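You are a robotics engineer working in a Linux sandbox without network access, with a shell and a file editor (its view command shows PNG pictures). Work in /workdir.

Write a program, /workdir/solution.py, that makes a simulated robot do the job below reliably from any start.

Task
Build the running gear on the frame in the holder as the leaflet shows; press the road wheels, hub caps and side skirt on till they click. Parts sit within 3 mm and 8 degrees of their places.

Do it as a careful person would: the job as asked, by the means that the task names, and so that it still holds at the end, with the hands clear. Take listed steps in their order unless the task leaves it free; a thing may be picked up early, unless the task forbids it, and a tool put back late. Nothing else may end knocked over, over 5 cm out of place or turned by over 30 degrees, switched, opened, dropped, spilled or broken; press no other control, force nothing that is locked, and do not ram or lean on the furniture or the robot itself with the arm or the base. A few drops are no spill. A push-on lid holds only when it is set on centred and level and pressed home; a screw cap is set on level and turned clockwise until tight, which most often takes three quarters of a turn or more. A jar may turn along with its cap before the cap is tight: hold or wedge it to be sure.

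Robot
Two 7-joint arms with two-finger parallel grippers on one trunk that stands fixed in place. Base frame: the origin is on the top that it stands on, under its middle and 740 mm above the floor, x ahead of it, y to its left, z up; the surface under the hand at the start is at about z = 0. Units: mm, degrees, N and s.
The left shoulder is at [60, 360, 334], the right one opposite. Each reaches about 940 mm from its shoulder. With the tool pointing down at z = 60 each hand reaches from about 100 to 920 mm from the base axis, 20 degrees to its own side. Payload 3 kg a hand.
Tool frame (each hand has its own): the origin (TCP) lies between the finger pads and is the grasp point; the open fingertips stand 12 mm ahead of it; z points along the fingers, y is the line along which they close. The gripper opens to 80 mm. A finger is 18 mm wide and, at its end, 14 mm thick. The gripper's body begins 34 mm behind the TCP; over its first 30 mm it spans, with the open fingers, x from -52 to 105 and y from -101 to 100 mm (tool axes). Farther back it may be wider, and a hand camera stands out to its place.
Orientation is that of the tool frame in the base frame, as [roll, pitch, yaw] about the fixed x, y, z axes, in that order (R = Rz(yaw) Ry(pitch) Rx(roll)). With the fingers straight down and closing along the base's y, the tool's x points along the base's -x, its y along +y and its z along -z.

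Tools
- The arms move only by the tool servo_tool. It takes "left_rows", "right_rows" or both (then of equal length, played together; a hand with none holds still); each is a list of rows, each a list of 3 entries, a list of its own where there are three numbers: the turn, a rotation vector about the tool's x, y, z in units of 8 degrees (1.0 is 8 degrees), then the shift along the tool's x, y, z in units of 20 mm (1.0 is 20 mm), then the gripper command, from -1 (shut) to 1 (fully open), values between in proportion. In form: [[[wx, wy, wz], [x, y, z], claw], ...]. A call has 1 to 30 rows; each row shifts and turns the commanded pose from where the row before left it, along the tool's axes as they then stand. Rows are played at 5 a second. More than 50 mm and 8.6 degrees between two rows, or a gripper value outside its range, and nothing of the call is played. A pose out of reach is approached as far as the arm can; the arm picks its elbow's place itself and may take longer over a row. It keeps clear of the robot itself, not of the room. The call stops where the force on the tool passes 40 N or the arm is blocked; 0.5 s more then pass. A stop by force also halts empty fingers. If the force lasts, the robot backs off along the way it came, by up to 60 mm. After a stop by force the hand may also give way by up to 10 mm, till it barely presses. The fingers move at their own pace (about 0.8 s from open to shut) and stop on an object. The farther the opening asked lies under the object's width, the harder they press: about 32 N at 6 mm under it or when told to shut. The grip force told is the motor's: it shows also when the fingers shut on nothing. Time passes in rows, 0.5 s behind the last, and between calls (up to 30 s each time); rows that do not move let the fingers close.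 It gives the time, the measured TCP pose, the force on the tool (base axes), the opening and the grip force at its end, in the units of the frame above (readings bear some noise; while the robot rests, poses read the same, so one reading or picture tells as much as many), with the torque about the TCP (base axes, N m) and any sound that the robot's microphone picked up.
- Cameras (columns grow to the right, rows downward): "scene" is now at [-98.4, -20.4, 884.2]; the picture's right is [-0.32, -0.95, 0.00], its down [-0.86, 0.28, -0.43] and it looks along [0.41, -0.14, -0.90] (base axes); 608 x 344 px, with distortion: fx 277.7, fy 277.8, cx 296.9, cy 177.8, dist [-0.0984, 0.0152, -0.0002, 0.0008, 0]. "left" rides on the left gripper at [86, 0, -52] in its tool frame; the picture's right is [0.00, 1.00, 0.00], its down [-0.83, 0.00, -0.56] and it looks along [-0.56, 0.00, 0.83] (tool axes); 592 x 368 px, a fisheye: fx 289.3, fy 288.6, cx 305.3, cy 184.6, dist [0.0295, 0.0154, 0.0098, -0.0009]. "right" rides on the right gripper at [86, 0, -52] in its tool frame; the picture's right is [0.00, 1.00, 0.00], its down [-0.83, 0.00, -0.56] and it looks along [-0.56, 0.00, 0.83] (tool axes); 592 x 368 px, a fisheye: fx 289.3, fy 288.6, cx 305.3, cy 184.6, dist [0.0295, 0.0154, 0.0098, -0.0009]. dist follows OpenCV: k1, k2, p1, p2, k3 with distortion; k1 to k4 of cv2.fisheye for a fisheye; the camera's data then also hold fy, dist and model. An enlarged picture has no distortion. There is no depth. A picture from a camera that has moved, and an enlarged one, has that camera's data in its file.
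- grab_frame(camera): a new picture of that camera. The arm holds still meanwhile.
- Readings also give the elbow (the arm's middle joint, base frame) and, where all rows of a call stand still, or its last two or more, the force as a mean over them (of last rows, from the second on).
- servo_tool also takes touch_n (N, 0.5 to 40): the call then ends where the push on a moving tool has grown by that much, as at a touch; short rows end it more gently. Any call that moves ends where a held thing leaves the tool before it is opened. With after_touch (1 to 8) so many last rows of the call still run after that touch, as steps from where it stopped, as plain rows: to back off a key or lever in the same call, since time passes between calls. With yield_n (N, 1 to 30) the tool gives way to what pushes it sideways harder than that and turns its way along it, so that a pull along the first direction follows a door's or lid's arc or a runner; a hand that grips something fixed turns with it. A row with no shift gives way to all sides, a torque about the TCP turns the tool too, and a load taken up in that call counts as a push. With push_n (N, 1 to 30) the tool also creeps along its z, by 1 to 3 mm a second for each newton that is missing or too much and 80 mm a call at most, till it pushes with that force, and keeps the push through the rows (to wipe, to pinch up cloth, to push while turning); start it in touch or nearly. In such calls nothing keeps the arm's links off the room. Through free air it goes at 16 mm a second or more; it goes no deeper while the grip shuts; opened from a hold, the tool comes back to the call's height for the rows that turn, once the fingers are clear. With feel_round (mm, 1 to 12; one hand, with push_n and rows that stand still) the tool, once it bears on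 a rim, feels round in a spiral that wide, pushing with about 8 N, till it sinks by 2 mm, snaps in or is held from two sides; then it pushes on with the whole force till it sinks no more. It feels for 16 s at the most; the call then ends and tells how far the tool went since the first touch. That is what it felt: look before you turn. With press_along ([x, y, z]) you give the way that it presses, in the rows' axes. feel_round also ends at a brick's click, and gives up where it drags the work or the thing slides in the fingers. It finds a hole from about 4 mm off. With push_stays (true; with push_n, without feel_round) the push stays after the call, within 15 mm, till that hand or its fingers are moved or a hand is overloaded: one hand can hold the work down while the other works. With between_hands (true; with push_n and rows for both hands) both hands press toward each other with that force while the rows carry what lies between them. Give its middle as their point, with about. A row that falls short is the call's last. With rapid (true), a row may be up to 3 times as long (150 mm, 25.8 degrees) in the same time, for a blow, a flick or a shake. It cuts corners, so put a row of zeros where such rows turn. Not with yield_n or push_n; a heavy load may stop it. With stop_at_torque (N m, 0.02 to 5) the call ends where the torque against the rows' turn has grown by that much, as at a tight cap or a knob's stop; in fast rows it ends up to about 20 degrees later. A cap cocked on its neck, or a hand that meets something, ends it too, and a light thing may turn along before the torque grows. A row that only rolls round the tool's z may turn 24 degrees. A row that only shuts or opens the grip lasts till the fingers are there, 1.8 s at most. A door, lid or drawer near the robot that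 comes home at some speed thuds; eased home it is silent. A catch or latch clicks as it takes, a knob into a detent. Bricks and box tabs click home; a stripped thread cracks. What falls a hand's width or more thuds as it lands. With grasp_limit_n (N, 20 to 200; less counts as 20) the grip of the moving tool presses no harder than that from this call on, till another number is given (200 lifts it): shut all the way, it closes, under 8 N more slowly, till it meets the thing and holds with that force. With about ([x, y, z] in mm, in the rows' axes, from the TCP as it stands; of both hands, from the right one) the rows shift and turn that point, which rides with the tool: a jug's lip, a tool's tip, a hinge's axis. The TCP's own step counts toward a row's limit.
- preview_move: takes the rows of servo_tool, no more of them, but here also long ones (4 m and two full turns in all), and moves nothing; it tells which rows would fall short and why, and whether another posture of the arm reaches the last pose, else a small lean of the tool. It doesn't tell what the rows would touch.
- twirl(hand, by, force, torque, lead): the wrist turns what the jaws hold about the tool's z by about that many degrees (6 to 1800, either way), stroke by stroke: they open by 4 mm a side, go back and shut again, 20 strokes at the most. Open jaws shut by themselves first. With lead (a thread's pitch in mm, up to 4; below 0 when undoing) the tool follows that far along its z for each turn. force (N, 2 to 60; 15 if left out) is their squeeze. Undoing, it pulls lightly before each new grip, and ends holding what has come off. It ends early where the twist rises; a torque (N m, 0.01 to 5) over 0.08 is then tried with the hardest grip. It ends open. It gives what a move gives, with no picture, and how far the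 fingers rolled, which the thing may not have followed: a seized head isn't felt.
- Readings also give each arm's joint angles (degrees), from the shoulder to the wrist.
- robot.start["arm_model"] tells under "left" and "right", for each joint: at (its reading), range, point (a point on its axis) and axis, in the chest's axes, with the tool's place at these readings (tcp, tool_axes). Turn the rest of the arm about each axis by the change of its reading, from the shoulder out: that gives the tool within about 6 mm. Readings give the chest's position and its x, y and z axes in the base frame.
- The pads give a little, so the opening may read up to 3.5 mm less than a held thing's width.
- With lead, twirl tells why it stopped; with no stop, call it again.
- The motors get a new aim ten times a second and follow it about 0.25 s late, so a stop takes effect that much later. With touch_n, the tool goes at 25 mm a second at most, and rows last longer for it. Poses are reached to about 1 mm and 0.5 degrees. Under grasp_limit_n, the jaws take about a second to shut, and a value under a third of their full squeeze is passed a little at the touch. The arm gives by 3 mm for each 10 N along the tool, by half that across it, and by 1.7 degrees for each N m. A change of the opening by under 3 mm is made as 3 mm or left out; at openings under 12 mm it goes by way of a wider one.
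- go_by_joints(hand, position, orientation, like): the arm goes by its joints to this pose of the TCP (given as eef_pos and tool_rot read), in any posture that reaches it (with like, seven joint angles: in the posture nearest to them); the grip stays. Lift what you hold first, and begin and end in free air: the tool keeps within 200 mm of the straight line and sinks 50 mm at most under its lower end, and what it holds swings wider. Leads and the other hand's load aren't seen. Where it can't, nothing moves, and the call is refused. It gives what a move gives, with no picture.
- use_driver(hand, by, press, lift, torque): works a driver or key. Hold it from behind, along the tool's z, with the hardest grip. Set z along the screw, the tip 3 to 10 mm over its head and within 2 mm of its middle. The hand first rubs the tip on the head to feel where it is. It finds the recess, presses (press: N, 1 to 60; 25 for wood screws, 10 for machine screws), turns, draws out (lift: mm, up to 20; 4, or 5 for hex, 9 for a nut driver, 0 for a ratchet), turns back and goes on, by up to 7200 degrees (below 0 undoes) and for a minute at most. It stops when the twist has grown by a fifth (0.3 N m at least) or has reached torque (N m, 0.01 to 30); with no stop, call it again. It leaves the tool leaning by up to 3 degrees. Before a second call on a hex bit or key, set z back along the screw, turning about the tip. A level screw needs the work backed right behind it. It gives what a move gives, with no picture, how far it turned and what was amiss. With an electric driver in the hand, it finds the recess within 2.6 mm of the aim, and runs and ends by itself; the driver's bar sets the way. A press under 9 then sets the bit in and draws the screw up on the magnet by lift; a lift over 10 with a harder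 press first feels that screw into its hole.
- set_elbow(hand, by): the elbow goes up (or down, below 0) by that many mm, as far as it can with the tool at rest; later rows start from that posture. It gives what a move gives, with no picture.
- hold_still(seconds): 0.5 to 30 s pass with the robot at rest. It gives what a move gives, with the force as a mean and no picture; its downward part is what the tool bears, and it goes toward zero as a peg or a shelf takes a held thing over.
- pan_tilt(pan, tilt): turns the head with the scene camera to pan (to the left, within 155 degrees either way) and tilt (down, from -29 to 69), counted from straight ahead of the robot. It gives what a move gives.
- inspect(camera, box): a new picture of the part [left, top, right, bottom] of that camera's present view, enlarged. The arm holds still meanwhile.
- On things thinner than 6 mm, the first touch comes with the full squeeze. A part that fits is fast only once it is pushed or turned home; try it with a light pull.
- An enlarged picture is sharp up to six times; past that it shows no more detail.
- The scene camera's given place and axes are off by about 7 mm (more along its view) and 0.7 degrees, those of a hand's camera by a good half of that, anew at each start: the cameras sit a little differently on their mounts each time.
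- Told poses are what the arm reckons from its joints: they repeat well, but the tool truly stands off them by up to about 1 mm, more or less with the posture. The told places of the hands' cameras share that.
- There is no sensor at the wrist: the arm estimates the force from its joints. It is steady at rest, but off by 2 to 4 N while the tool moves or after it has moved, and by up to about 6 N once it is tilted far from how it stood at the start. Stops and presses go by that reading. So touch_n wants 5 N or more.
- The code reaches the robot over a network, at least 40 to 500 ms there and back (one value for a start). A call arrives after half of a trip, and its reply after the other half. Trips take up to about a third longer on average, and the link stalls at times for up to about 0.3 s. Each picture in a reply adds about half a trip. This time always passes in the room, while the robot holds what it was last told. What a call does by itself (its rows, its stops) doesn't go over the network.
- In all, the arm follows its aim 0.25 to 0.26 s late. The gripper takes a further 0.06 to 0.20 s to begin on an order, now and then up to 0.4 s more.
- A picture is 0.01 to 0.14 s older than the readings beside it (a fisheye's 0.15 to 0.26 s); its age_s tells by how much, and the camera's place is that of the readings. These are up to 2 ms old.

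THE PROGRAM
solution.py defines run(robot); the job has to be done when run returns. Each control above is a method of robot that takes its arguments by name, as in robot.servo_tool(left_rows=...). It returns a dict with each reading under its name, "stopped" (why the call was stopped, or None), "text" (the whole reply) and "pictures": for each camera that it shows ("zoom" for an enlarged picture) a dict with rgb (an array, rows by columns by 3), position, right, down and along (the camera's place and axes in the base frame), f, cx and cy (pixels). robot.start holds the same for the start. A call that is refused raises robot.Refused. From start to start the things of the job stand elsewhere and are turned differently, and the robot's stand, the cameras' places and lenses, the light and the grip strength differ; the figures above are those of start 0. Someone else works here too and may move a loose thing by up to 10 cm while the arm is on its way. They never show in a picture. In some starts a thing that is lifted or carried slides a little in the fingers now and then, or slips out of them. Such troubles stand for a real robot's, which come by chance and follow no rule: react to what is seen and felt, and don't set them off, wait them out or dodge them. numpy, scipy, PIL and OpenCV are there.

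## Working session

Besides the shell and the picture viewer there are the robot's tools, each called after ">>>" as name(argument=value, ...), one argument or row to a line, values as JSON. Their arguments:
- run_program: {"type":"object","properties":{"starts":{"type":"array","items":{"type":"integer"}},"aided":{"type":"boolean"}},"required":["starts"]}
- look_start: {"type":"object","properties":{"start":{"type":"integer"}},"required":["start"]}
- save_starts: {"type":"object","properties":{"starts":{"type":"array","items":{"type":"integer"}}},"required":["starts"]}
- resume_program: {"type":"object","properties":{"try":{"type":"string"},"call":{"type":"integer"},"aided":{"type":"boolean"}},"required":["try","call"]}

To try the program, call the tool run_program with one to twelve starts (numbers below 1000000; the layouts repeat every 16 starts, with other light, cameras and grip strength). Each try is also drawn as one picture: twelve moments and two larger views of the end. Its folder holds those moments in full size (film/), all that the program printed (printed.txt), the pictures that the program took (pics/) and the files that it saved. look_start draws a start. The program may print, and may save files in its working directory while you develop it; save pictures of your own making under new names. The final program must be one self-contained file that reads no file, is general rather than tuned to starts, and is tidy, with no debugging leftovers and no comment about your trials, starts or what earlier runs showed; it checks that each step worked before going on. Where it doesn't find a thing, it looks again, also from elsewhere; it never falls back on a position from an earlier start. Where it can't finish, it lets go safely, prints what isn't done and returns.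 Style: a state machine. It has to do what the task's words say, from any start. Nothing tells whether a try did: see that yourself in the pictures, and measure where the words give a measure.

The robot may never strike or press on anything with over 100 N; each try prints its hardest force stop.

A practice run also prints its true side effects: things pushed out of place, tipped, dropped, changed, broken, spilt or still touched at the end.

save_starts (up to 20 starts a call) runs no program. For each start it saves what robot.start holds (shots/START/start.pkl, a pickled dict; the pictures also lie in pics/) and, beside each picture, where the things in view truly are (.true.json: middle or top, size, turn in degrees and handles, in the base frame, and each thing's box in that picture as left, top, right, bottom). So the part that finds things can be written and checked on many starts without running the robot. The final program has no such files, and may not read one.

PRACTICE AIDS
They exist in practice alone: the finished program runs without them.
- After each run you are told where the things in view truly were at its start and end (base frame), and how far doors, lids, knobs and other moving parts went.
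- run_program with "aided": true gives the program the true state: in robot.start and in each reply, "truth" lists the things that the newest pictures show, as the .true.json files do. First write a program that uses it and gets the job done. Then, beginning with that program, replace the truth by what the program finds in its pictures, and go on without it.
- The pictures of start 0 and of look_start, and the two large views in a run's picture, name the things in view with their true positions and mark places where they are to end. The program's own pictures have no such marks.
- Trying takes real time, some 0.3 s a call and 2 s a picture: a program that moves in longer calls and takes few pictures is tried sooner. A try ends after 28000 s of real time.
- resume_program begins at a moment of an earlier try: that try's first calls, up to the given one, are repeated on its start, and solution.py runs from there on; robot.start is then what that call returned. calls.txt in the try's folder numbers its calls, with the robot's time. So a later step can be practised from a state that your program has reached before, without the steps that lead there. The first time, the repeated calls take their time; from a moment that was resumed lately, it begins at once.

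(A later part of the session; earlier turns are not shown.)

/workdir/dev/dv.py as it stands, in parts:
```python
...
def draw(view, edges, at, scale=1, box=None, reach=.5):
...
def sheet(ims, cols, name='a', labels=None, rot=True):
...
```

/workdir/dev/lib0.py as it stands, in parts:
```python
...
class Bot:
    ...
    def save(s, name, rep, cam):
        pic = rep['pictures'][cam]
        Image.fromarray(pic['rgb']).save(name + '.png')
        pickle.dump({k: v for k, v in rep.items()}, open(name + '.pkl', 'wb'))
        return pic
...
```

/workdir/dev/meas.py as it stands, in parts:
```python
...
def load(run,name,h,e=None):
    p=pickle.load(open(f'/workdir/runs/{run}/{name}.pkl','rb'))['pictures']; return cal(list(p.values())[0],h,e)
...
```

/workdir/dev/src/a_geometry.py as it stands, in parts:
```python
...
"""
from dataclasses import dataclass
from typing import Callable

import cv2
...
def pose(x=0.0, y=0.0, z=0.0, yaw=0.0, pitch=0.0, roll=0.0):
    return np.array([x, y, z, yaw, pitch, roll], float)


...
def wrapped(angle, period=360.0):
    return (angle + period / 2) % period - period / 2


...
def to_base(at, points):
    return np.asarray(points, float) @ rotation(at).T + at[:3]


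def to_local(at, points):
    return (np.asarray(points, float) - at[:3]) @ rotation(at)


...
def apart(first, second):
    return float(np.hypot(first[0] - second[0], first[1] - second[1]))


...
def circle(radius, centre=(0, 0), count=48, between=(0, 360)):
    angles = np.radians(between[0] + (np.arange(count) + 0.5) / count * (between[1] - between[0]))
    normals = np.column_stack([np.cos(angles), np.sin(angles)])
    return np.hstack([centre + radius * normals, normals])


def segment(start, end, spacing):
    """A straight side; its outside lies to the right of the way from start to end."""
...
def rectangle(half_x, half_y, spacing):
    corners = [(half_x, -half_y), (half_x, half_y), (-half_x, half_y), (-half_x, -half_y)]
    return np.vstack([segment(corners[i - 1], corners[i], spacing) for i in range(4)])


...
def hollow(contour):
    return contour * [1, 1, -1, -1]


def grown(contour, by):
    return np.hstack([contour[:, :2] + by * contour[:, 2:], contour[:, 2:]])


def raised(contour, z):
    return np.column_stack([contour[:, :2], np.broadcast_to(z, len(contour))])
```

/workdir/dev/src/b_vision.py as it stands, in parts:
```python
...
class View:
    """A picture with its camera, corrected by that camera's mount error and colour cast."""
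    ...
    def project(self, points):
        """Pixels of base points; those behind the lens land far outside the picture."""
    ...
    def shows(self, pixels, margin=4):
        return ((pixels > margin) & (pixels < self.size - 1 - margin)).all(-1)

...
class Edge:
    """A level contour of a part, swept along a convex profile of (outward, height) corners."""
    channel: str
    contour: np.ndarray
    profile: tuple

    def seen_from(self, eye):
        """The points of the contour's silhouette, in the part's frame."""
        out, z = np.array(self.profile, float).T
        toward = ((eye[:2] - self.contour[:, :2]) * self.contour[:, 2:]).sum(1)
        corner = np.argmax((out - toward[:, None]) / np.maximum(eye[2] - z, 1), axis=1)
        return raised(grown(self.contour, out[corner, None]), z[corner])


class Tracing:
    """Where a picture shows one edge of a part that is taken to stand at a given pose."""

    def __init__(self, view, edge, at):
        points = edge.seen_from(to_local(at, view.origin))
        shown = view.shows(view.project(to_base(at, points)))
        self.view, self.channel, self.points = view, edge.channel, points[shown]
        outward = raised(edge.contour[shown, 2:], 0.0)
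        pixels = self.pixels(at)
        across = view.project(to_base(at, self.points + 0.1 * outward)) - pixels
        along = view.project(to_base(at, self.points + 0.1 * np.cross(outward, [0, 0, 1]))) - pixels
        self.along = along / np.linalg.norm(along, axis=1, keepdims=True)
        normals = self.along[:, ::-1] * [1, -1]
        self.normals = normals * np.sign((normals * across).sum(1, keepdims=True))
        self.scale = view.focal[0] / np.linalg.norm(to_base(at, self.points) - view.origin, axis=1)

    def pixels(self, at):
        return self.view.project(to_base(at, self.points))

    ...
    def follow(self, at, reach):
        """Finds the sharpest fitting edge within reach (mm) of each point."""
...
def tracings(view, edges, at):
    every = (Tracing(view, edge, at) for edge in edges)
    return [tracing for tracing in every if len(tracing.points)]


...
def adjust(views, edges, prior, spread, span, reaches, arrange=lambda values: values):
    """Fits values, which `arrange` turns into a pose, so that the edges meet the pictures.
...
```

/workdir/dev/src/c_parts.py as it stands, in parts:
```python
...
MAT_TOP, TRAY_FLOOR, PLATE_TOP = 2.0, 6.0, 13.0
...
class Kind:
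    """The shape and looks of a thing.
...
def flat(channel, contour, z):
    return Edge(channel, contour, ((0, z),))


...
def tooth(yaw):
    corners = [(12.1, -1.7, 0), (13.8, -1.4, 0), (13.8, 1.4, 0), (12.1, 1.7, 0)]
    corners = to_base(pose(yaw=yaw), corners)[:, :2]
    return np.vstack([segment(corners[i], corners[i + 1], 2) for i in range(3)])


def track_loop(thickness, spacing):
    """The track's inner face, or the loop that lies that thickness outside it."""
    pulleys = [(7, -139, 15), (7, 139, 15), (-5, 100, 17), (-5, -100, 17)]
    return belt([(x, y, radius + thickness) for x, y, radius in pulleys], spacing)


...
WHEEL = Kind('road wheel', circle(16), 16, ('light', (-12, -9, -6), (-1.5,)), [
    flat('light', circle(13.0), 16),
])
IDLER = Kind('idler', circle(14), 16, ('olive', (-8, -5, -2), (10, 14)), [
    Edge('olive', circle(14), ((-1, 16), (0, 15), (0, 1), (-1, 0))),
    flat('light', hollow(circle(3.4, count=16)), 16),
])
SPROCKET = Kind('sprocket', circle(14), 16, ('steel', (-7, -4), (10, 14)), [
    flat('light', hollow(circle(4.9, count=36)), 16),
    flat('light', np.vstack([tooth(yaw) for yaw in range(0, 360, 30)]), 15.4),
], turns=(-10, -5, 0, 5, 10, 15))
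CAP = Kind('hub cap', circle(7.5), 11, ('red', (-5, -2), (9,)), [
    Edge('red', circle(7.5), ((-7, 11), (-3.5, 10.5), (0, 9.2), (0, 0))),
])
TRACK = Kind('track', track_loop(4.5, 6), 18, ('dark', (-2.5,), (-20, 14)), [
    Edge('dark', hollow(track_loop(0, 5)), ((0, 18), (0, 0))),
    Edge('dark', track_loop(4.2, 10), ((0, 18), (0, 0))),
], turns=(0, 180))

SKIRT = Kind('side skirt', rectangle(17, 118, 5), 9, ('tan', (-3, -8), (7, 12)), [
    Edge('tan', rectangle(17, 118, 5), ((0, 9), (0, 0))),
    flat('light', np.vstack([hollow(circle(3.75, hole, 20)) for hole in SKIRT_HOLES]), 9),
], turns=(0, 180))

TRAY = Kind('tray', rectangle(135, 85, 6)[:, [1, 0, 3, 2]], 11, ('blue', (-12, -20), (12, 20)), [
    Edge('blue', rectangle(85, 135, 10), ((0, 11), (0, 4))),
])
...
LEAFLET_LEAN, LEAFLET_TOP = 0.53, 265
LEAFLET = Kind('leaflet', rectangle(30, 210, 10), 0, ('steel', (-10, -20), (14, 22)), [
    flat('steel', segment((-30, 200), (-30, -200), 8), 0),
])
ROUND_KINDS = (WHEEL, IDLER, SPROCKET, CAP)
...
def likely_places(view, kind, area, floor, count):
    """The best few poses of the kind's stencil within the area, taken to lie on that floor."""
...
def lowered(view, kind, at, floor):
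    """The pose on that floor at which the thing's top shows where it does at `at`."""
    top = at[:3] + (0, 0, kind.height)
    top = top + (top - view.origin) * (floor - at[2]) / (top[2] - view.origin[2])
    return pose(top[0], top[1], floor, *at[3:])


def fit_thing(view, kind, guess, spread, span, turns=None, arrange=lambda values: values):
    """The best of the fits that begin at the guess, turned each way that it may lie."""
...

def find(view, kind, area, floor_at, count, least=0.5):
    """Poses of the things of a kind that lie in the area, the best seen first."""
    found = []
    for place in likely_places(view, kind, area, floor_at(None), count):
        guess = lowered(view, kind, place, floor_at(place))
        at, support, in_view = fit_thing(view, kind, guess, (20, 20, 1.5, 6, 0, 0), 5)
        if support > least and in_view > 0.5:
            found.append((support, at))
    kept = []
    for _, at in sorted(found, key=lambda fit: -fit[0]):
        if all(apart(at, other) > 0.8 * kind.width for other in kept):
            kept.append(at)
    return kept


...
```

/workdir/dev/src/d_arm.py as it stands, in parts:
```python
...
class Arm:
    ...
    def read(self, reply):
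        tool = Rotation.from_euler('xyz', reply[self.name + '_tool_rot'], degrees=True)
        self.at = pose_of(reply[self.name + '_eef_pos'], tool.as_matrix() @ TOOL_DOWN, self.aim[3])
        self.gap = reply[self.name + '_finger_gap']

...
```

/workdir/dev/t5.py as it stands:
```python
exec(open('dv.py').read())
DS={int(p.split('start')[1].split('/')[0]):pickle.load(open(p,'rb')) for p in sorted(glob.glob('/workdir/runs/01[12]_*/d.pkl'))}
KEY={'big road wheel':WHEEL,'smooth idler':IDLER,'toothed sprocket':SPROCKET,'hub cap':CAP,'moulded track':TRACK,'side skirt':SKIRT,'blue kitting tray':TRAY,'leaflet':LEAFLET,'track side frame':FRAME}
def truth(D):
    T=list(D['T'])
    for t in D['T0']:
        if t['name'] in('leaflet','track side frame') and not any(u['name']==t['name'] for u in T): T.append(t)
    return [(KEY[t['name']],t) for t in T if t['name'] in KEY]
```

View /workdir/pics/a.png

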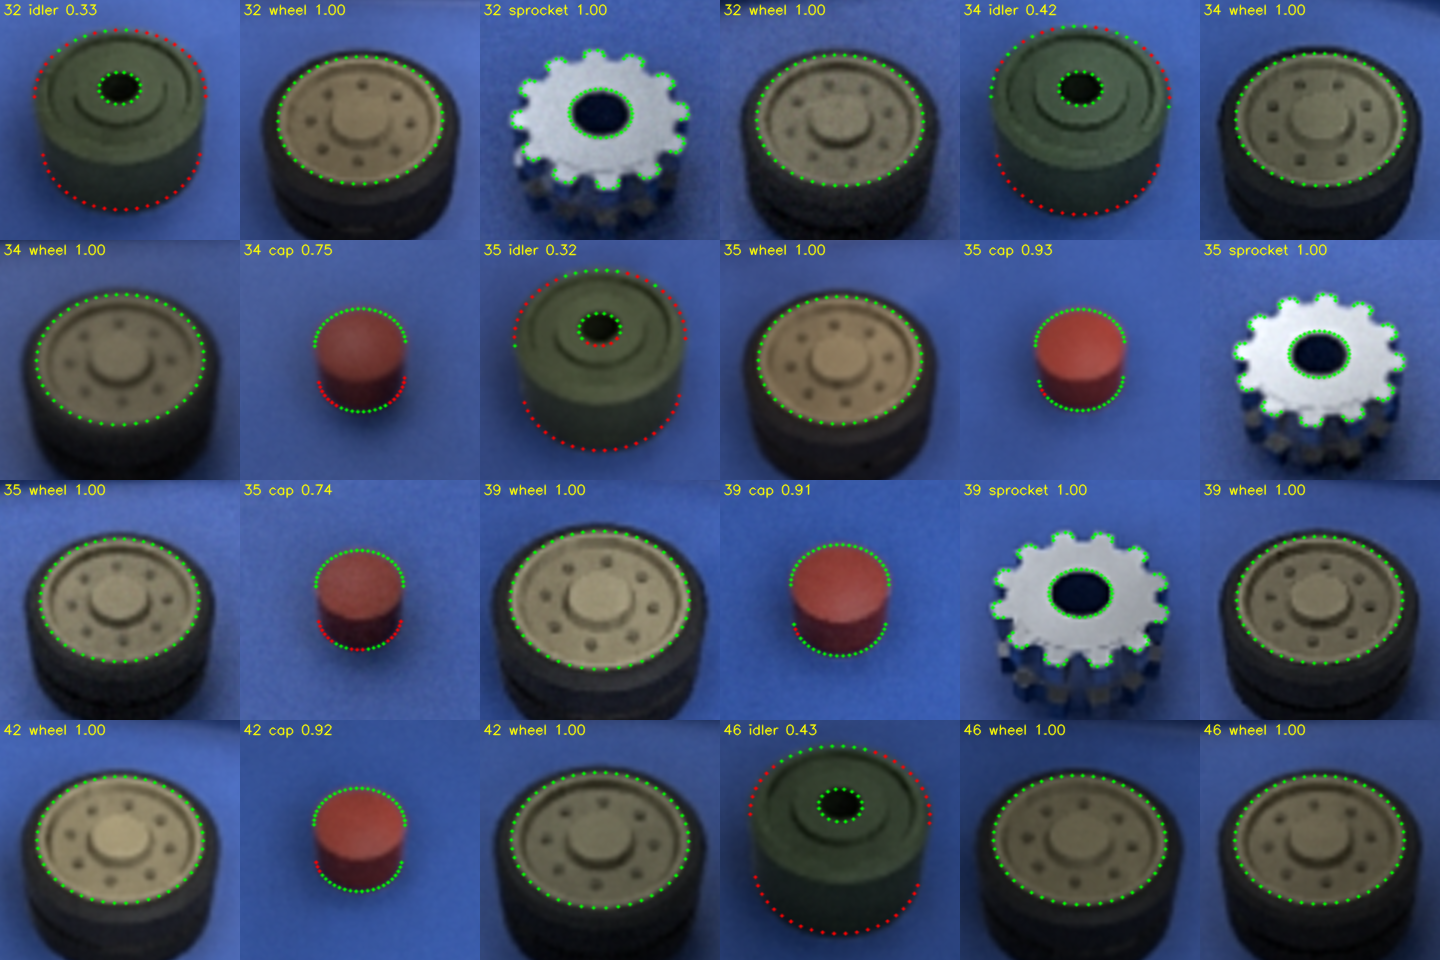

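```bash
cd /workdir/dev; cat > t9.py <<'E'
exec(open('t5.py').read())
def ev(key,kind):
    R=[]
    for s,D in DS.items():
        for arm,k,n,pic,T in D['look']:
            if k!=key: continue
            fr,mount,cast,_=D['cal'][arm]; v=View(pic,mount,cast)
            tcp=np.array(pic['position'][:2])+np.array([0,-86 if arm=='left' else 86])
            c=min([t['centre'] for t in T if t['name']==n],key=lambda c:apart(c,tcp))
            at,sup,inv=fit_thing(v,kind,pose(c[0]+2,c[1]-2,6),(20,20,5,6,0,0),5)
            R.append([at[0]-c[0],(at[1]-c[1])*(1 if arm=='left' else -1),at[2],sup])
    R=np.array(R); return np.round(R.mean(0),2),np.round(R.std(0),2),np.round(R[:,3].min(),2)
print('wheel',ev('wheel',WHEEL)); print('spr',ev('sprocket',SPROCKET))
for ch in (0.5,1,1.5):
  for b in (0.3,1):
    for rb in (3.3,3.6):
        IDLER.edges=[Edge('dark', circle(14), ((-ch, 16), (0, 16-ch), (0, b), (-b, 0))),flat('light', hollow(circle(rb, count=16)), 16)]
        print('idler',ch,b,rb,ev('idler',IDLER))
for h in (8.4,8.8,9.2):
  for b in (0,.5):
    CAP.edges=[Edge('red', circle(7.5), ((-7, 11), (-3.5, 10.5), (0, h), (0, b),(-b,0)))]
    print('cap',h,b,ev('cap',CAP))
E
python3 t9.py
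cat > t10.py <<'E'
exec(open('t5.py').read())
K={'track':TRACK,'skirt':SKIRT}
ims=[];lab=[]
for s,D in DS.items():
    for arm,key,n,pic,T in D['look']:
        if key not in K: continue
        kind=K[key]
        fr,mount,cast,_=D['cal'][arm]; v=View(pic,mount,cast)
        t=[t for t in T if t['name']==n][0]; c=t['centre']
        fits=[fit_thing(v,kind,pose(c[0]+2,c[1]-2,1.5,t['yaw']+91),(20,20,1.5,6,0,0),5,turns=(u,)) for u in(0,180)]
        at,sup,inv=max(fits,key=lambda f:f[1])
        print(s,arm,key,np.round(at[:2]-c[:2],1),round(at[2],1),round(wrapped(at[3]-t['yaw']-90),1),[round(f[1],2) for f in fits],round(inv,2))
        if s in(32,34,45): ims.append(draw(v,kind.edges,at,1.2)); lab.append(f'{s} {key} {sup:.2f}')
sheet(ims,2,labels=lab)
E
python3 t10.py
```

```text
wheel (array([-0.08,  0.64,  6.19,  1.  ]), array([0.65, 0.8 , 0.4 , 0.  ]), np.float64(1.0))
spr (array([-0.27,  1.16,  7.06,  1.  ]), array([0.77, 0.51, 0.33, 0.  ]), np.float64(1.0))
idler 0.5 0.3 3.3 (array([-0.45, -1.14,  3.66,  0.87]), array([0.75, 0.95, 0.4 , 0.09]), np.float64(0.7))
idler 0.5 0.3 3.6 (array([-0.46, -1.32,  3.31,  0.79]), array([0.78, 0.97, 0.36, 0.07]), np.float64(0.69))
idler 0.5 1 3.3 (array([-0.31, -0.23,  4.27,  0.81]), array([0.49, 0.5 , 0.27, 0.08]), np.float64(0.67))
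idler 0.5 1 3.6 (array([-0.31, -0.29,  4.11,  0.79]), array([0.5 , 0.51, 0.32, 0.06]), np.float64(0.67))
idler 1 0.3 3.3 (array([-0.36, -0.57,  4.49,  0.89]), array([0.59, 0.75, 0.42, 0.06]), np.float64(0.77))
idler 1 0.3 3.6 (array([-0.38, -0.79,  4.09,  0.83]), array([0.63, 0.81, 0.44, 0.06]), np.float64(0.7))
idler 1 1 3.3 (array([-0.21,  0.4 ,  5.22,  0.88]), array([0.33, 0.32, 0.29, 0.08]), np.float64(0.72))
idler 1 1 3.6 (array([-0.21,  0.26,  4.94,  0.82]), array([0.35, 0.35, 0.31, 0.06]), np.float64(0.69))
idler 1.5 0.3 3.3 (array([-0.27, -0.04,  5.23,  0.94]), array([0.44, 0.51, 0.36, 0.05]), np.float64(0.83))
idler 1.5 0.3 3.6 (array([-0.3 , -0.22,  4.96,  0.86]), array([0.49, 0.64, 0.48, 0.09]), np.float64(0.69))
idler 1.5 1 3.3 (array([-0.13,  0.94,  6.04,  0.92]), array([0.25, 0.29, 0.3 , 0.06]), np.float64(0.78))
idler 1.5 1 3.6 (array([-0.13,  0.79,  5.73,  0.83]), array([0.25, 0.37, 0.51, 0.08]), np.float64(0.69))
cap 8.4 0 (array([-0.68,  1.34,  7.46,  0.86]), array([0.51, 0.68, 0.31, 0.07]), np.float64(0.75))
cap 8.4 0.5 (array([-0.69,  2.4 ,  8.68,  0.85]), array([0.51, 0.72, 0.31, 0.07]), np.float64(0.74))
cap 8.8 0 (array([-0.69,  0.49,  6.1 ,  0.86]), array([0.51, 0.69, 0.38, 0.07]), np.float64(0.74))
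cap 8.8 0.5 (array([-0.68,  1.58,  7.34,  0.85]), array([0.51, 0.71, 0.33, 0.07]), np.float64(0.74))
cap 9.2 0 (array([-0.68, -0.34,  4.76,  0.87]), array([0.51, 0.67, 0.4 , 0.07]), np.float64(0.74))
cap 9.2 0.5 (array([-0.69,  0.71,  5.96,  0.86]), array([0.51, 0.65, 0.34, 0.07]), np.float64(0.74))
32 left track [-0.4  0.3] 3.8 0.1 [np.float32(0.84), np.float32(0.63)] 0.74
32 right skirt [-0.1 -0.3] 1.1 -0.4 [np.float32(0.7), np.float32(0.65)] 0.89
34 left track [2.2 3. ] 3.6 -0.2 [np.float32(0.9), np.float32(0.7)] 0.74
34 right skirt [-0.2 -0.4] 0.3 -0.5 [np.float32(0.96), np.float32(0.72)] 0.89
35 left track [1.5 1.8] 2.6 -0.4 [np.float32(0.77), np.float32(0.51)] 0.77
35 right skirt [-1.  -0.2] 1.3 0.1 [np.float32(0.99), np.float32(0.72)] 0.89
36 left track [0.6 0.7] 3.1 0.4 [np.float32(0.89), np.float32(0.67)] 0.75
36 right skirt [-1.2 -0.3] 0.6 -0.6 [np.float32(0.8), np.float32(0.6)] 0.9
38 left track [-0.8 -2.1] -0.2 -0.5 [np.float32(0.8), np.float32(0.6)] 0.74
38 right skirt [-0.2  0.9] 1.0 0.3 [np.float32(0.72), np.float32(0.44)] 0.89
39 left track [-0.1  0. ] 2.9 0.2 [np.float32(0.83), np.float32(0.64)] 0.73
39 right skirt [0.6 0.3] 0.5 -0.4 [np.float32(0.73), np.float32(0.65)] 0.89
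40 left track [-1.3 -1.6] 4.1 -0.1 [np.float32(0.84), np.float32(0.64)] 0.84
40 right skirt [ 1.2 -0.5] 0.8 0.3 [np.float32(1.0), np.float32(0.73)] 0.85
42 left track [2.  3.3] 3.6 0.2 [np.float32(0.86), np.float32(0.7)] 0.75
42 right skirt [2.1 4.9] -5.6 179.9 [np.float32(0.69), np.float32(0.71)] 0.9
45 left track [ 0.6 -0.2] 3.0 0.5 [np.float32(0.89), np.float32(0.69)] 0.76
45 right skirt [3.5 5.7] -5.9 179.7 [np.float32(0.7), np.float32(0.71)] 0.9
46 left track [-0.1 -0.4] 3.5 0.1 [np.float32(0.83), np.float32(0.66)] 0.79
46 right skirt [0.5 1.3] 0.5 -0.3 [np.float32(1.0), np.float32(0.72)] 0.89
```

View /workdir/pics/a.png

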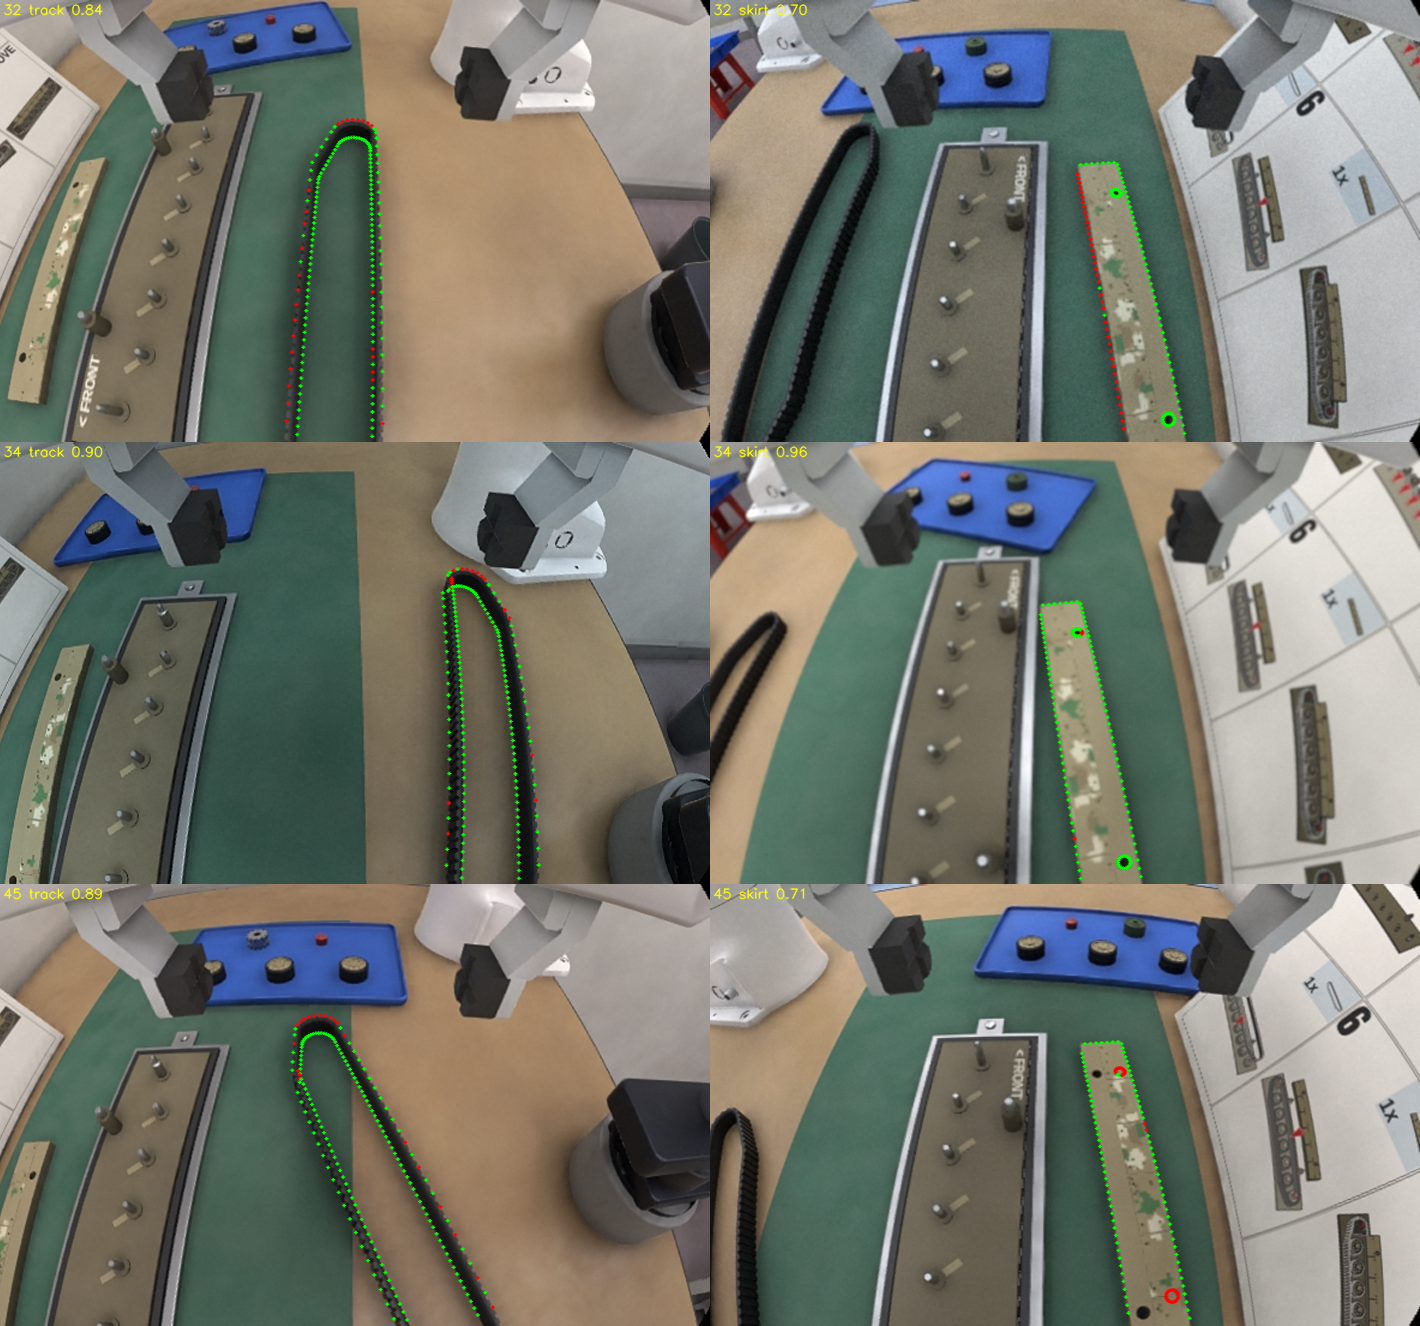

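```bash
cd /workdir/dev; python3 - <<'E'
import re
p='src/c_parts.py'; s=open(p).read()
s=s.replace("""    Edge('olive', circle(14), ((-1, 16), (0, 15), (0, 1), (-1, 0))),
    flat('light', hollow(circle(3.4, count=16)), 16),""","""    Edge('dark', circle(14), ((-1.7, 16), (0, 14.3), (0, 0.7), (-0.7, 0))),
    flat('light', hollow(circle(3.25, count=24)), 16),""")
s=s.replace("(0, 9.2), (0, 0))),","(0, 8.8), (0, 0))),")
s=s.replace("Edge('tan', rectangle(17, 118, 5), ((0, 9), (0, 0))),","flat('light', rectangle(17, 118, 5), 9),")
open(p,'w').write(s)
E
python3 t10.py | grep skirt
cat > t11.py <<'E'
exec(open('t5.py').read())
ims=[]
for s in (40,39):
    D=DS[s]
    for arm,key,n,pic,T in D['look']:
        if key!='track': continue
        fr,mount,cast,_=D['cal'][arm]; v=View(pic,mount,cast)
        t=[t for t in T if t['name']==n][0]; c=t['centre']
        at,sup,inv=fit_thing(v,TRACK,pose(c[0],c[1],2,t['yaw']+90),(20,20,0,6,0,0),5,turns=(0,))
        print(at-pose(*c),sup)
        im=draw(v,TRACK.edges,at,5)
        for y in (150,110,0):
            q=v.project(to_base(at,[0,y*(1 if abs(wrapped(at[3]))>90 else -1),9.]))*5
            ims.append(cv2.getRectSubPix(im,(460,330),(float(q[0]),float(q[1]))))
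sheet(ims,3)
E
python3 t11.py; ls ../runs/008_start5 ../runs/009_start1 | head -80 | tr '\n' ' '
```

```text
32 right skirt [-0.1 -0.3] 1.2 -0.4 [np.float32(1.0), np.float32(0.72)] 0.89
34 right skirt [-0.5 -0.8] 1.1 -0.4 [np.float32(0.98), np.float32(0.72)] 0.89
35 right skirt [-1.  -0.2] 1.3 0.1 [np.float32(1.0), np.float32(0.73)] 0.89
36 right skirt [-1.4 -0.4] 0.9 -0.5 [np.float32(0.96), np.float32(0.68)] 0.9
38 right skirt [-0.1  0.9] 0.9 0.3 [np.float32(1.0), np.float32(0.72)] 0.89
39 right skirt [0.6 0.2] 0.5 -0.4 [np.float32(1.0), np.float32(0.71)] 0.89
40 right skirt [ 0.8 -0.8] 1.6 0.3 [np.float32(1.0), np.float32(0.75)] 0.84
42 right skirt [ 0.8 -1.4] 1.0 -0.1 [np.float32(1.0), np.float32(0.73)] 0.87
45 right skirt [ 1.3 -0.7] 1.0 -0.3 [np.float32(1.0), np.float32(0.72)] 0.88
46 right skirt [0.3 1.2] 0.9 -0.2 [np.float32(1.0), np.float32(0.72)] 0.89
[-1.5  -4.28 -9.   -2.05  0.    0.  ] 0.8272713
[  0.    -1.02  -9.   194.21   0.     0.  ] 0.8265026
../runs/008_start5: calls.txt cap_after.pkl cap_after.png cap_held.pkl cap_held.png cap_pre.pkl cap_pre.png film film.png id_after.pkl id_after.png id_held.pkl id_held.png id_pre.pkl id_pre.png pics printed.txt solution.py sp_after.pkl sp_after.png sp_held.pkl sp_held.png sp_pre.pkl sp_pre.png w4_after.pkl w4_after.png w4_held.pkl w4_held.png w4_pre.pkl w4_pre.png  ../runs/009_start1: calls.txt film film.png id_hov.pkl id_hov.png id_hovz.pkl id_hovz.png id_seatz.pkl id_seatz.png pics printed.txt prof.pkl prof.png profz.pkl profz.png sk_look.pkl sk_look.png sk_look2.pkl sk_look2.png solution.py sp_hov.pkl sp_hov.png sp_hovz.pkl sp_hovz.png sp_seatz.pkl sp_seatz.png tr_after.pkl tr_after.png tr_held0.pkl tr_held0.png tr_hov.pkl tr_hov.png tr_hovz.pkl tr_hovz.png tr_look.pkl tr_look.png tr_pre.pkl tr_pre.png tr_scene.pkl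 tr_scene.png tr_scenez.pkl tr_scenez.png w1_hov.pkl w1_hov.png w1_hovz.pkl w1_hovz.png w1_seatz.pkl 
```

View /workdir/pics/a.png

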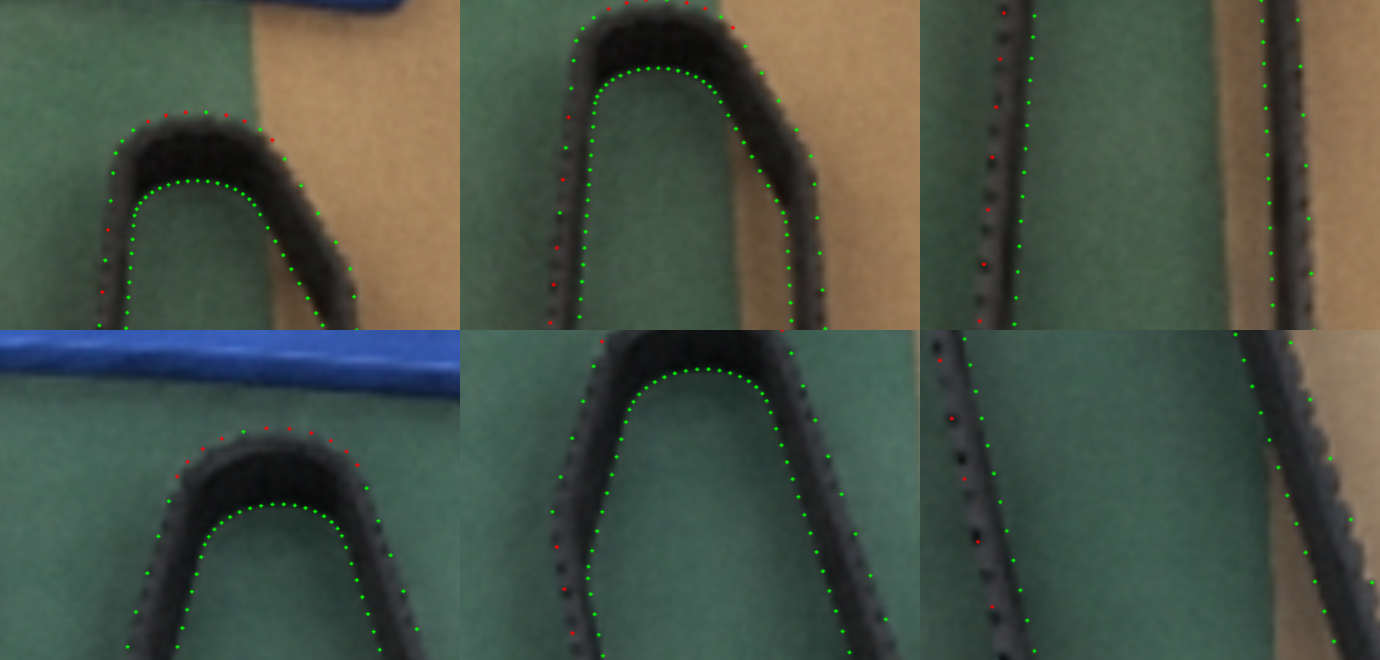

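```bash
cd /workdir/dev; cat > t12.py <<'E'
exec(open('t5.py').read())
from scipy.optimize import least_squares
obs=[]
def model(p):
    ye,re,xe,rw,yw,ch=p
    pul=[(xe,-ye,re),(xe,ye,re),(-5,yw,rw),(-5,-yw,rw)]
    return pul,ch
E0=[Edge('dark', hollow(track_loop(0, 5)), ((-.5,18),(0, 17.5), (0, .5),(-.5,0)))]
for s,D in DS.items():
    for arm,key,n,pic,T in D['look']:
        if key!='track': continue
        fr,mount,cast,_=D['cal'][arm]; v=View(pic,mount,cast)
        t=[t for t in T if t['name']==n][0]; c=t['centre']
        z=np.mean(t['foot_top_z'])-9
        at,sup,inv=adjust([v],E0,pose(c[0],c[1],z,t['yaw']+90),(20,20,3,6,1*(t['tilt']>0),1*(t['tilt']>0)),5,(5,3,1.5,.8,.5))
        print(s,z,t['tilt'],np.round(at-pose(c[0],c[1],z,t['yaw']+90),1),round(sup,2))
        tr=tracings(v,E0,at)[0].follow(at,.8); m=((tr.pixels(at)-tr.targets)*tr.normals).sum(1)/tr.scale
        flip=1 if abs(wrapped(at[3]))<90 else -1
        obs+= [(p[0],p[1]*flip,mm,p[2]) for p,mm,u in zip(tr.points,m,tr.trust) if u>.5]
o=np.array(obs)
for nm,sel in (('long',o[:,0]>21.9),('short',o[:,0]<-21.9),('slant near',(abs(o[:,0]+12)<9.5)&(o[:,1]>104)&(o[:,1]<150)),('slant far',(abs(o[:,0]+12)<9.5)&(o[:,1]<-104)&(o[:,1]>-150)),('end far',o[:,1]<-150)):
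    for top in (0,1):
        q=o[sel&((o[:,3]>9)==top)]
        if len(q): print(nm,top,len(q),np.round(q[:,2].mean(),2),np.round(q[:,2].std(),2))
E
python3 t12.py
python3 - <<'E'
from PIL import Image
fs=['tr_held0','tr_hov','tr_hovz','tr_after']
M=Image.new('RGB',(1184,736))
for k,f in enumerate(fs): M.paste(Image.open(f'/workdir/runs/009_start1/{f}.png').rotate(180).resize((592,368)),(k%2*592,k//2*368))
M.save('/workdir/pics/a.png')
E
```

```text
32 2.0 0 [-0.4  1.   2.2  0.1  0.   0. ] 1.0
34 0.0 0 [ 2.7  4.3  4.5 -0.2  0.   0. ] 0.96
35 0.0 0 [ 2.4  5.8  6.1 -0.3  0.   0. ] 0.96
36 1.5 1 [ 0.7  0.2  1.3  0.3  0.  -0.2] 0.97
38 1.0 2 [-0.6 -2.9 -0.7 -0.6  1.1 -0.5] 0.97
39 2.0 0 [-0.1 -0.   0.5  0.2  0.   0. ] 1.0
40 2.0 0 [-1.3 -1.2  2.3 -0.1  0.   0. ] 0.98
42 0.0 0 [3.3 6.1 5.7 0.3 0.  0. ] 0.97
45 1.5 1 [ 0.6 -0.5  0.9  0.5  0.  -0. ] 0.99
46 1.5 1 [-0.3 -0.8  1.   0.1  0.2 -0.1] 0.96
long 0 348 0.02 0.16
long 1 136 0.03 0.15
short 0 243 0.01 0.16
short 1 152 -0.0 0.16
slant near 0 8 -0.18 0.36
slant far 0 110 0.07 0.29
slant far 1 7 -0.46 0.54
end far 0 90 -0.03 0.19
```

View /workdir/pics/a.png

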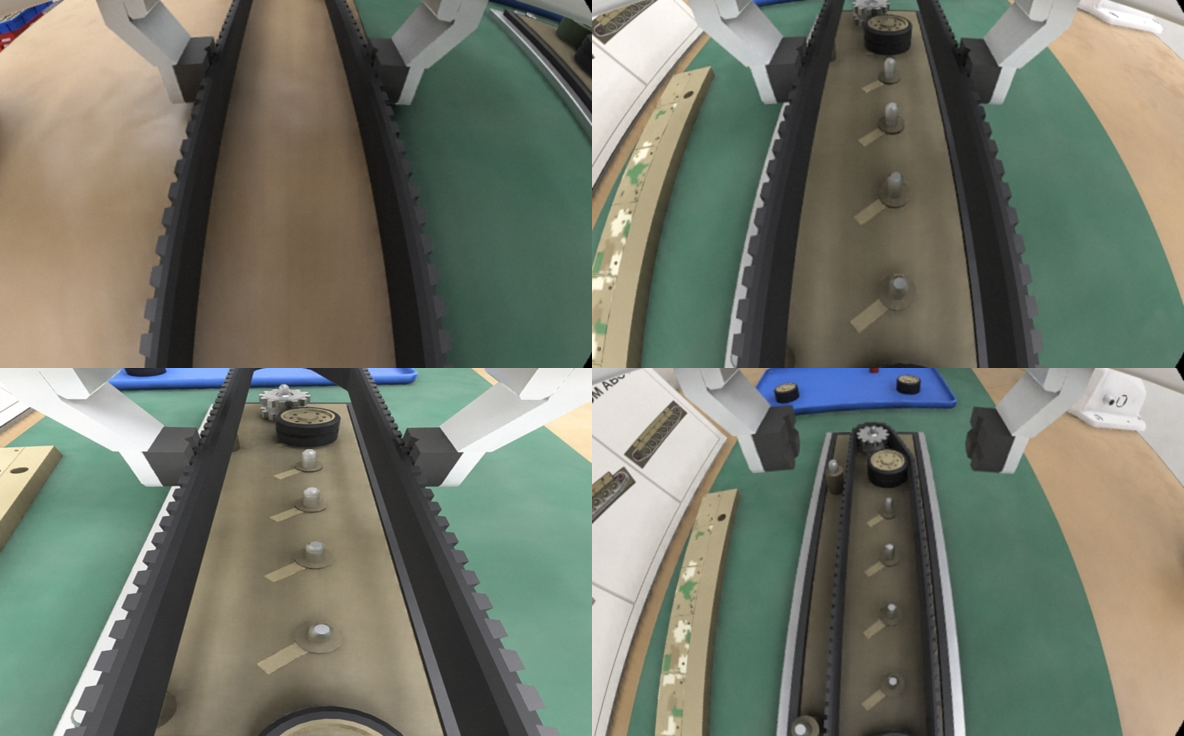

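```bash
cd /workdir/dev; python3 - <<'E'
p='src/a_geometry.py'; s=open(p).read()
s=s.replace("""from dataclasses import dataclass
from typing import Callable
""","""from collections import Counter
from dataclasses import dataclass
from enum import Enum, auto
from itertools import islice, product
""")
open(p,'w').write(s)

p='src/b_vision.py'; s=open(p).read()
s=s.replace('''    """A level contour of a part, swept along a convex profile of (outward, height) corners."""
    channel: str
    contour: np.ndarray
    profile: tuple

    def seen_from(self, eye):
        """The points of the contour's silhouette, in the part's frame."""
        out, z = np.array(self.profile, float).T
        toward = ((eye[:2] - self.contour[:, :2]) * self.contour[:, 2:]).sum(1)
        corner = np.argmax((out - toward[:, None]) / np.maximum(eye[2] - z, 1), axis=1)
        return raised(grown(self.contour, out[corner, None]), z[corner])
''','''    """A level contour of a part, swept along a convex profile of (outward, height) corners.

    A crease lies between a top and a wall, and shows only where the wall faces the eye.
    """
    channel: str
    contour: np.ndarray
    profile: tuple
    is_crease: bool = False

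    def seen_from(self, eye):
        """The points of the contour's silhouette in the part's frame, and which of them show."""
        out, z = np.array(self.profile, float).T
        toward = ((eye[:2] - self.contour[:, :2]) * self.contour[:, 2:]).sum(1)
        corner = np.argmax((out - toward[:, None]) / np.maximum(eye[2] - z, 1), axis=1)
        shown = (toward > 0.2 * eye[2]) | (not self.is_crease)
        return raised(grown(self.contour, out[corner, None]), z[corner]), shown
''')
s=s.replace('''        points = edge.seen_from(to_local(at, view.origin))
        shown = view.shows(view.project(to_base(at, points)))
''','''        points, shown = edge.seen_from(to_local(at, view.origin))
        shown &= view.shows(view.project(to_base(at, points)))
''')
open(p,'w').write(s)

p='src/c_parts.py'; s=open(p).read()
s=s.replace('''    Edge('dark', hollow(track_loop(0, 5)), ((0, 18), (0, 0))),
    Edge('dark', track_loop(4.2, 10), ((0, 18), (0, 0))),
''','''    Edge('dark', hollow(track_loop(0, 4)), ((0, 18), (0, 0))),
    Edge('light', hollow(track_loop(0, 6)), ((0, 18),), is_crease=True),
''')
s=s.replace("flat('light', np.vstack([tooth(yaw) for yaw in range(0, 360, 30)]), 15.4),","flat('light', np.vstack([tooth(yaw) for yaw in range(0, 360, 30)]), 16),")
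s=s.replace('''def find(view, kind, area, floor_at, count, least=0.5):
    """Poses of the things of a kind that lie in the area, the best seen first."""
    found = []
    for place in likely_places(view, kind, area, floor_at(None), count):
        guess = lowered(view, kind, place, floor_at(place))
        at, support, in_view = fit_thing(view, kind, guess, (20, 20, 1.5, 6, 0, 0), 5)
        if support > least and in_view > 0.5:
            found.append((support, at))
''','''def find(views, kind, area, floor_at, count):
    """Poses of the things of a kind that lie in the area, the best seen first."""
    found, spread = [], (20, 20, 1.0 if kind.is_round else 0, 6, 0, 0)
    for view in views:
        for place in likely_places(view, kind, area, MAT_TOP, count):
            guess = lowered(view, kind, place, floor_at(place))
            at, support, in_view = fit_thing(view, kind, guess, spread, 5)
            if support > 0.72 and in_view > 0.4:
                found.append((support * in_view, at))
''')
s=s.replace("if all(apart(at, other) > 0.8 * kind.width for other in kept):","if all(apart(at, other) > 0.7 * kind.length for other in kept):")
open(p,'w').write(s)
E
cat > t13.py <<'E'
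exec(open('t5.py').read())
SC=pickle.load(open('sc.pkl','rb'))
for s,D in DS.items():
    frame,mount,cast=SC[s]; V=[View(z,mount,cast) for z in D['zoom']]; TT=truth(D); t0=time.time()
    area=(60,700,frame[1]-650,frame[1]+600); out=[]
    for kind in (*ROUND_KINDS,TRACK,SKIRT,TRAY,LEAFLET):
        fl={TRACK:1,SKIRT:2,TRAY:2,LEAFLET:0}.get(kind,6)
        F=find(V,kind,area,lambda a:fl,6 if kind is WHEEL else 2)
        tr=[t for k,t in TT if k is kind]
        if kind is LEAFLET: out.append(f"leaf {[np.round(f[[0,1,3]]-[*tr[0]['centre'][:2],tr[0]['yaw']+90],1).tolist() for f in F]}")
        elif kind in(TRACK,SKIRT): out.append(f"{kind.name[:6]} {[(round(apart(f,tr[0]['centre']),1),round(wrapped(f[3]-tr[0]['yaw']-90))) for f in F]}")
        else: out.append(f"{kind.name[:4]} {len(F)}/{sum(any(apart(f,t['centre'])<6 for f in F) for t in tr)}/{len(tr)}")
    print(s,' '.join(out),round(time.time()-t0,1))
E
python3 t13.py; sed -i 's/^for ch in.*/raise SystemExit\nfor ch in ():/' t9.py; python3 t9.py
```

```text
32 road 6/6/6 idle 1/1/1 spro 1/1/1 hub  2/1/1 track [(0.3, 0)] side s [(0.2, 0)] tray 1/0/1 leaf [[-61.8, -3.4, -0.5]] 3.9
34 road 6/6/6 idle 1/1/1 spro 1/1/1 hub  2/2/2 track [(0.7, 0)] side s [(0.7, 0)] tray 0/0/0 leaf [[-62.8, 5.6, 0.4], [-184.8, -639.2, -88.2]] 3.9
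35 road 6/6/6 idle 1/1/1 spro 1/1/1 hub  2/2/2 track [(1.4, 0)] side s [(1.2, 0)] tray 1/1/2 leaf [[-63.6, -13.0, -0.5]] 3.9
36 road 6/6/6 idle 1/1/1 spro 1/1/1 hub  2/1/1 track [(0.7, 1)] side s [(0.4, -1)] tray 2/1/1 leaf [[-62.1, 12.9, 0.0]] 3.9
38 road 6/6/6 idle 1/1/1 spro 1/1/1 hub  2/2/2 track [] side s [(0.7, 0)] tray 2/1/1 leaf [[-62.2, 19.4, -0.1]] 4.0
39 road 6/6/6 idle 1/1/1 spro 1/1/1 hub  2/2/2 track [(0.4, 0)] side s [(0.3, 0)] tray 1/0/0 leaf [[-62.8, -3.0, 0.1]] 3.8
40 road 6/6/6 idle 1/1/1 spro 1/1/1 hub  2/1/1 track [(0.3, 0)] side s [(1.0, 0)] tray 0/0/0 leaf [[-63.5, 18.5, -0.5]] 3.8
42 road 6/6/6 idle 1/1/1 spro 1/1/1 hub  2/1/1 track [(0.5, 0)] side s [(1.1, 0)] tray 1/0/1 leaf [[-61.2, -15.4, 0.2], [-172.8, -618.5, -88.6]] 3.9
45 road 6/6/6 idle 1/1/1 spro 1/1/1 hub  2/2/2 track [(0.8, 1)] side s [(0.3, 0)] tray 1/0/0 leaf [[-62.2, 16.3, 0.1]] 3.6
46 road 6/6/6 idle 1/1/1 spro 1/1/1 hub  2/1/1 track [(0.9, 0)] side s [(0.7, 0)] tray 1/0/0 leaf [[-62.9, 4.5, 0.1]] 3.6
wheel (array([-0.08,  0.64,  6.19,  1.  ]), array([0.65, 0.8 , 0.4 , 0.  ]), np.float64(1.0))
spr (array([-0.27,  1.33,  6.7 ,  0.91]), array([0.77, 0.52, 0.33, 0.04]), np.float64(0.86))
```

```bash
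cd /workdir/dev; python3 - <<'E'
p='src/c_parts.py'; s=open(p).read()
s=s.replace("""('steel', (-10, -20), (14, 22)), [
    flat('steel', segment((-30, 200), (-30, -200), 8), 0),""","""('steel', (-2, -6, -12), (4, 8, 14)), [
    flat('steel', segment((-26, 200), (-26, -200), 8), 0),""")
s=s.replace("""TRAY = Kind('tray', rectangle(135, 85, 6)[:, [1, 0, 3, 2]], 11, ('blue', (-12, -20), (12, 20)), [""","""TRAY = Kind('tray', rectangle(85, 135, 4), 11, ('blue', (-3, -9), (3, 9)), [""")
s=s.replace("(0, 360, 30)]), 16),","(0, 360, 30)]), 15.6),")
open(p,'w').write(s)
E
cat > t14.py <<'E'
exec(open('t5.py').read())
SC=pickle.load(open('sc.pkl','rb'))
for s,D in DS.items():
    frame,mount,cast=SC[s]; V=[View(z,mount,cast) for z in D['zoom']]; TT=truth(D); t0=time.time()
    area=(60,700,frame[1]-650,frame[1]+600); out=[]
    for kind in (TRACK,TRAY,LEAFLET):
        fl={TRACK:1,SKIRT:2,TRAY:2,LEAFLET:0}.get(kind,6); tr=[t for k,t in TT if k is kind]
        out.append(kind.name)
        for v in V:
            for place in likely_places(v,kind,area,2,2 if kind is TRACK else 1):
                at,sup,inv=fit_thing(v,kind,lowered(v,kind,place,fl),(20,20,0,6,0,0),5)
                d=min([apart(at+pose(66.5*(kind is LEAFLET)),t['centre']) for t in tr]+[999])
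                out.append(f'{d:.0f}:{sup:.2f}/{inv:.1f}')
    print(s,' '.join(out))
E
python3 t14.py
```

```text
32 track 13:0.53/0.8 24:0.54/0.8 0:0.84/0.6 25:0.56/0.7 tray 655:0.93/1.0 1:0.69/1.0 leaflet 1:1.00/1.0 652:0.00/1.0
34 track 1:0.78/0.6 30:0.54/0.7 1:0.78/0.8 36:0.51/0.8 tray 999:0.69/1.0 999:0.70/1.0 leaflet 6:1.00/1.0 647:1.00/1.0
35 track 1:0.77/0.8 21:0.61/0.7 1:0.78/0.7 21:0.51/0.8 tray 3:0.80/1.0 1:0.61/1.0 leaflet 38:0.94/1.0 13:1.00/1.0
36 track 1:0.75/0.8 37:0.55/0.8 1:0.80/0.8 17:0.58/0.8 tray 675:0.94/1.0 2:0.89/1.0 leaflet 16:1.00/1.0 38:0.94/1.0
38 track 1:0.66/0.8 37:0.60/0.7 15:0.47/0.8 1:0.65/0.7 tray 2:0.78/1.0 676:0.77/1.0 leaflet 715:0.00/0.8 704:0.00/0.8
39 track 0:0.93/0.6 37:0.66/0.7 21:0.62/0.8 16:0.62/0.8 tray 999:0.71/0.9 999:0.84/1.0 leaflet 712:0.00/0.9 0:1.00/1.0
40 track 0:0.84/0.8 16:0.70/0.8 0:0.83/0.7 15:0.67/0.8 tray 999:0.63/1.0 999:0.69/1.0 leaflet 712:0.00/0.8 694:0.00/0.0
42 track 0:0.91/0.8 16:0.59/0.8 0:0.91/0.5 70:0.51/0.7 tray 4:0.58/1.0 669:0.81/1.0 leaflet 701:0.00/0.8 18:0.98/1.0
45 track 1:0.86/0.7 25:0.59/0.7 12:0.61/0.8 12:0.59/0.8 tray 999:0.58/0.8 999:0.88/1.0 leaflet 16:1.00/1.0 8:1.00/1.0
46 track 1:0.84/0.8 42:0.55/0.8 1:0.88/0.6 15:0.73/0.6 tray 999:0.57/1.0 999:0.83/1.0 leaflet 1:1.00/1.0 744:0.00/0.9
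```

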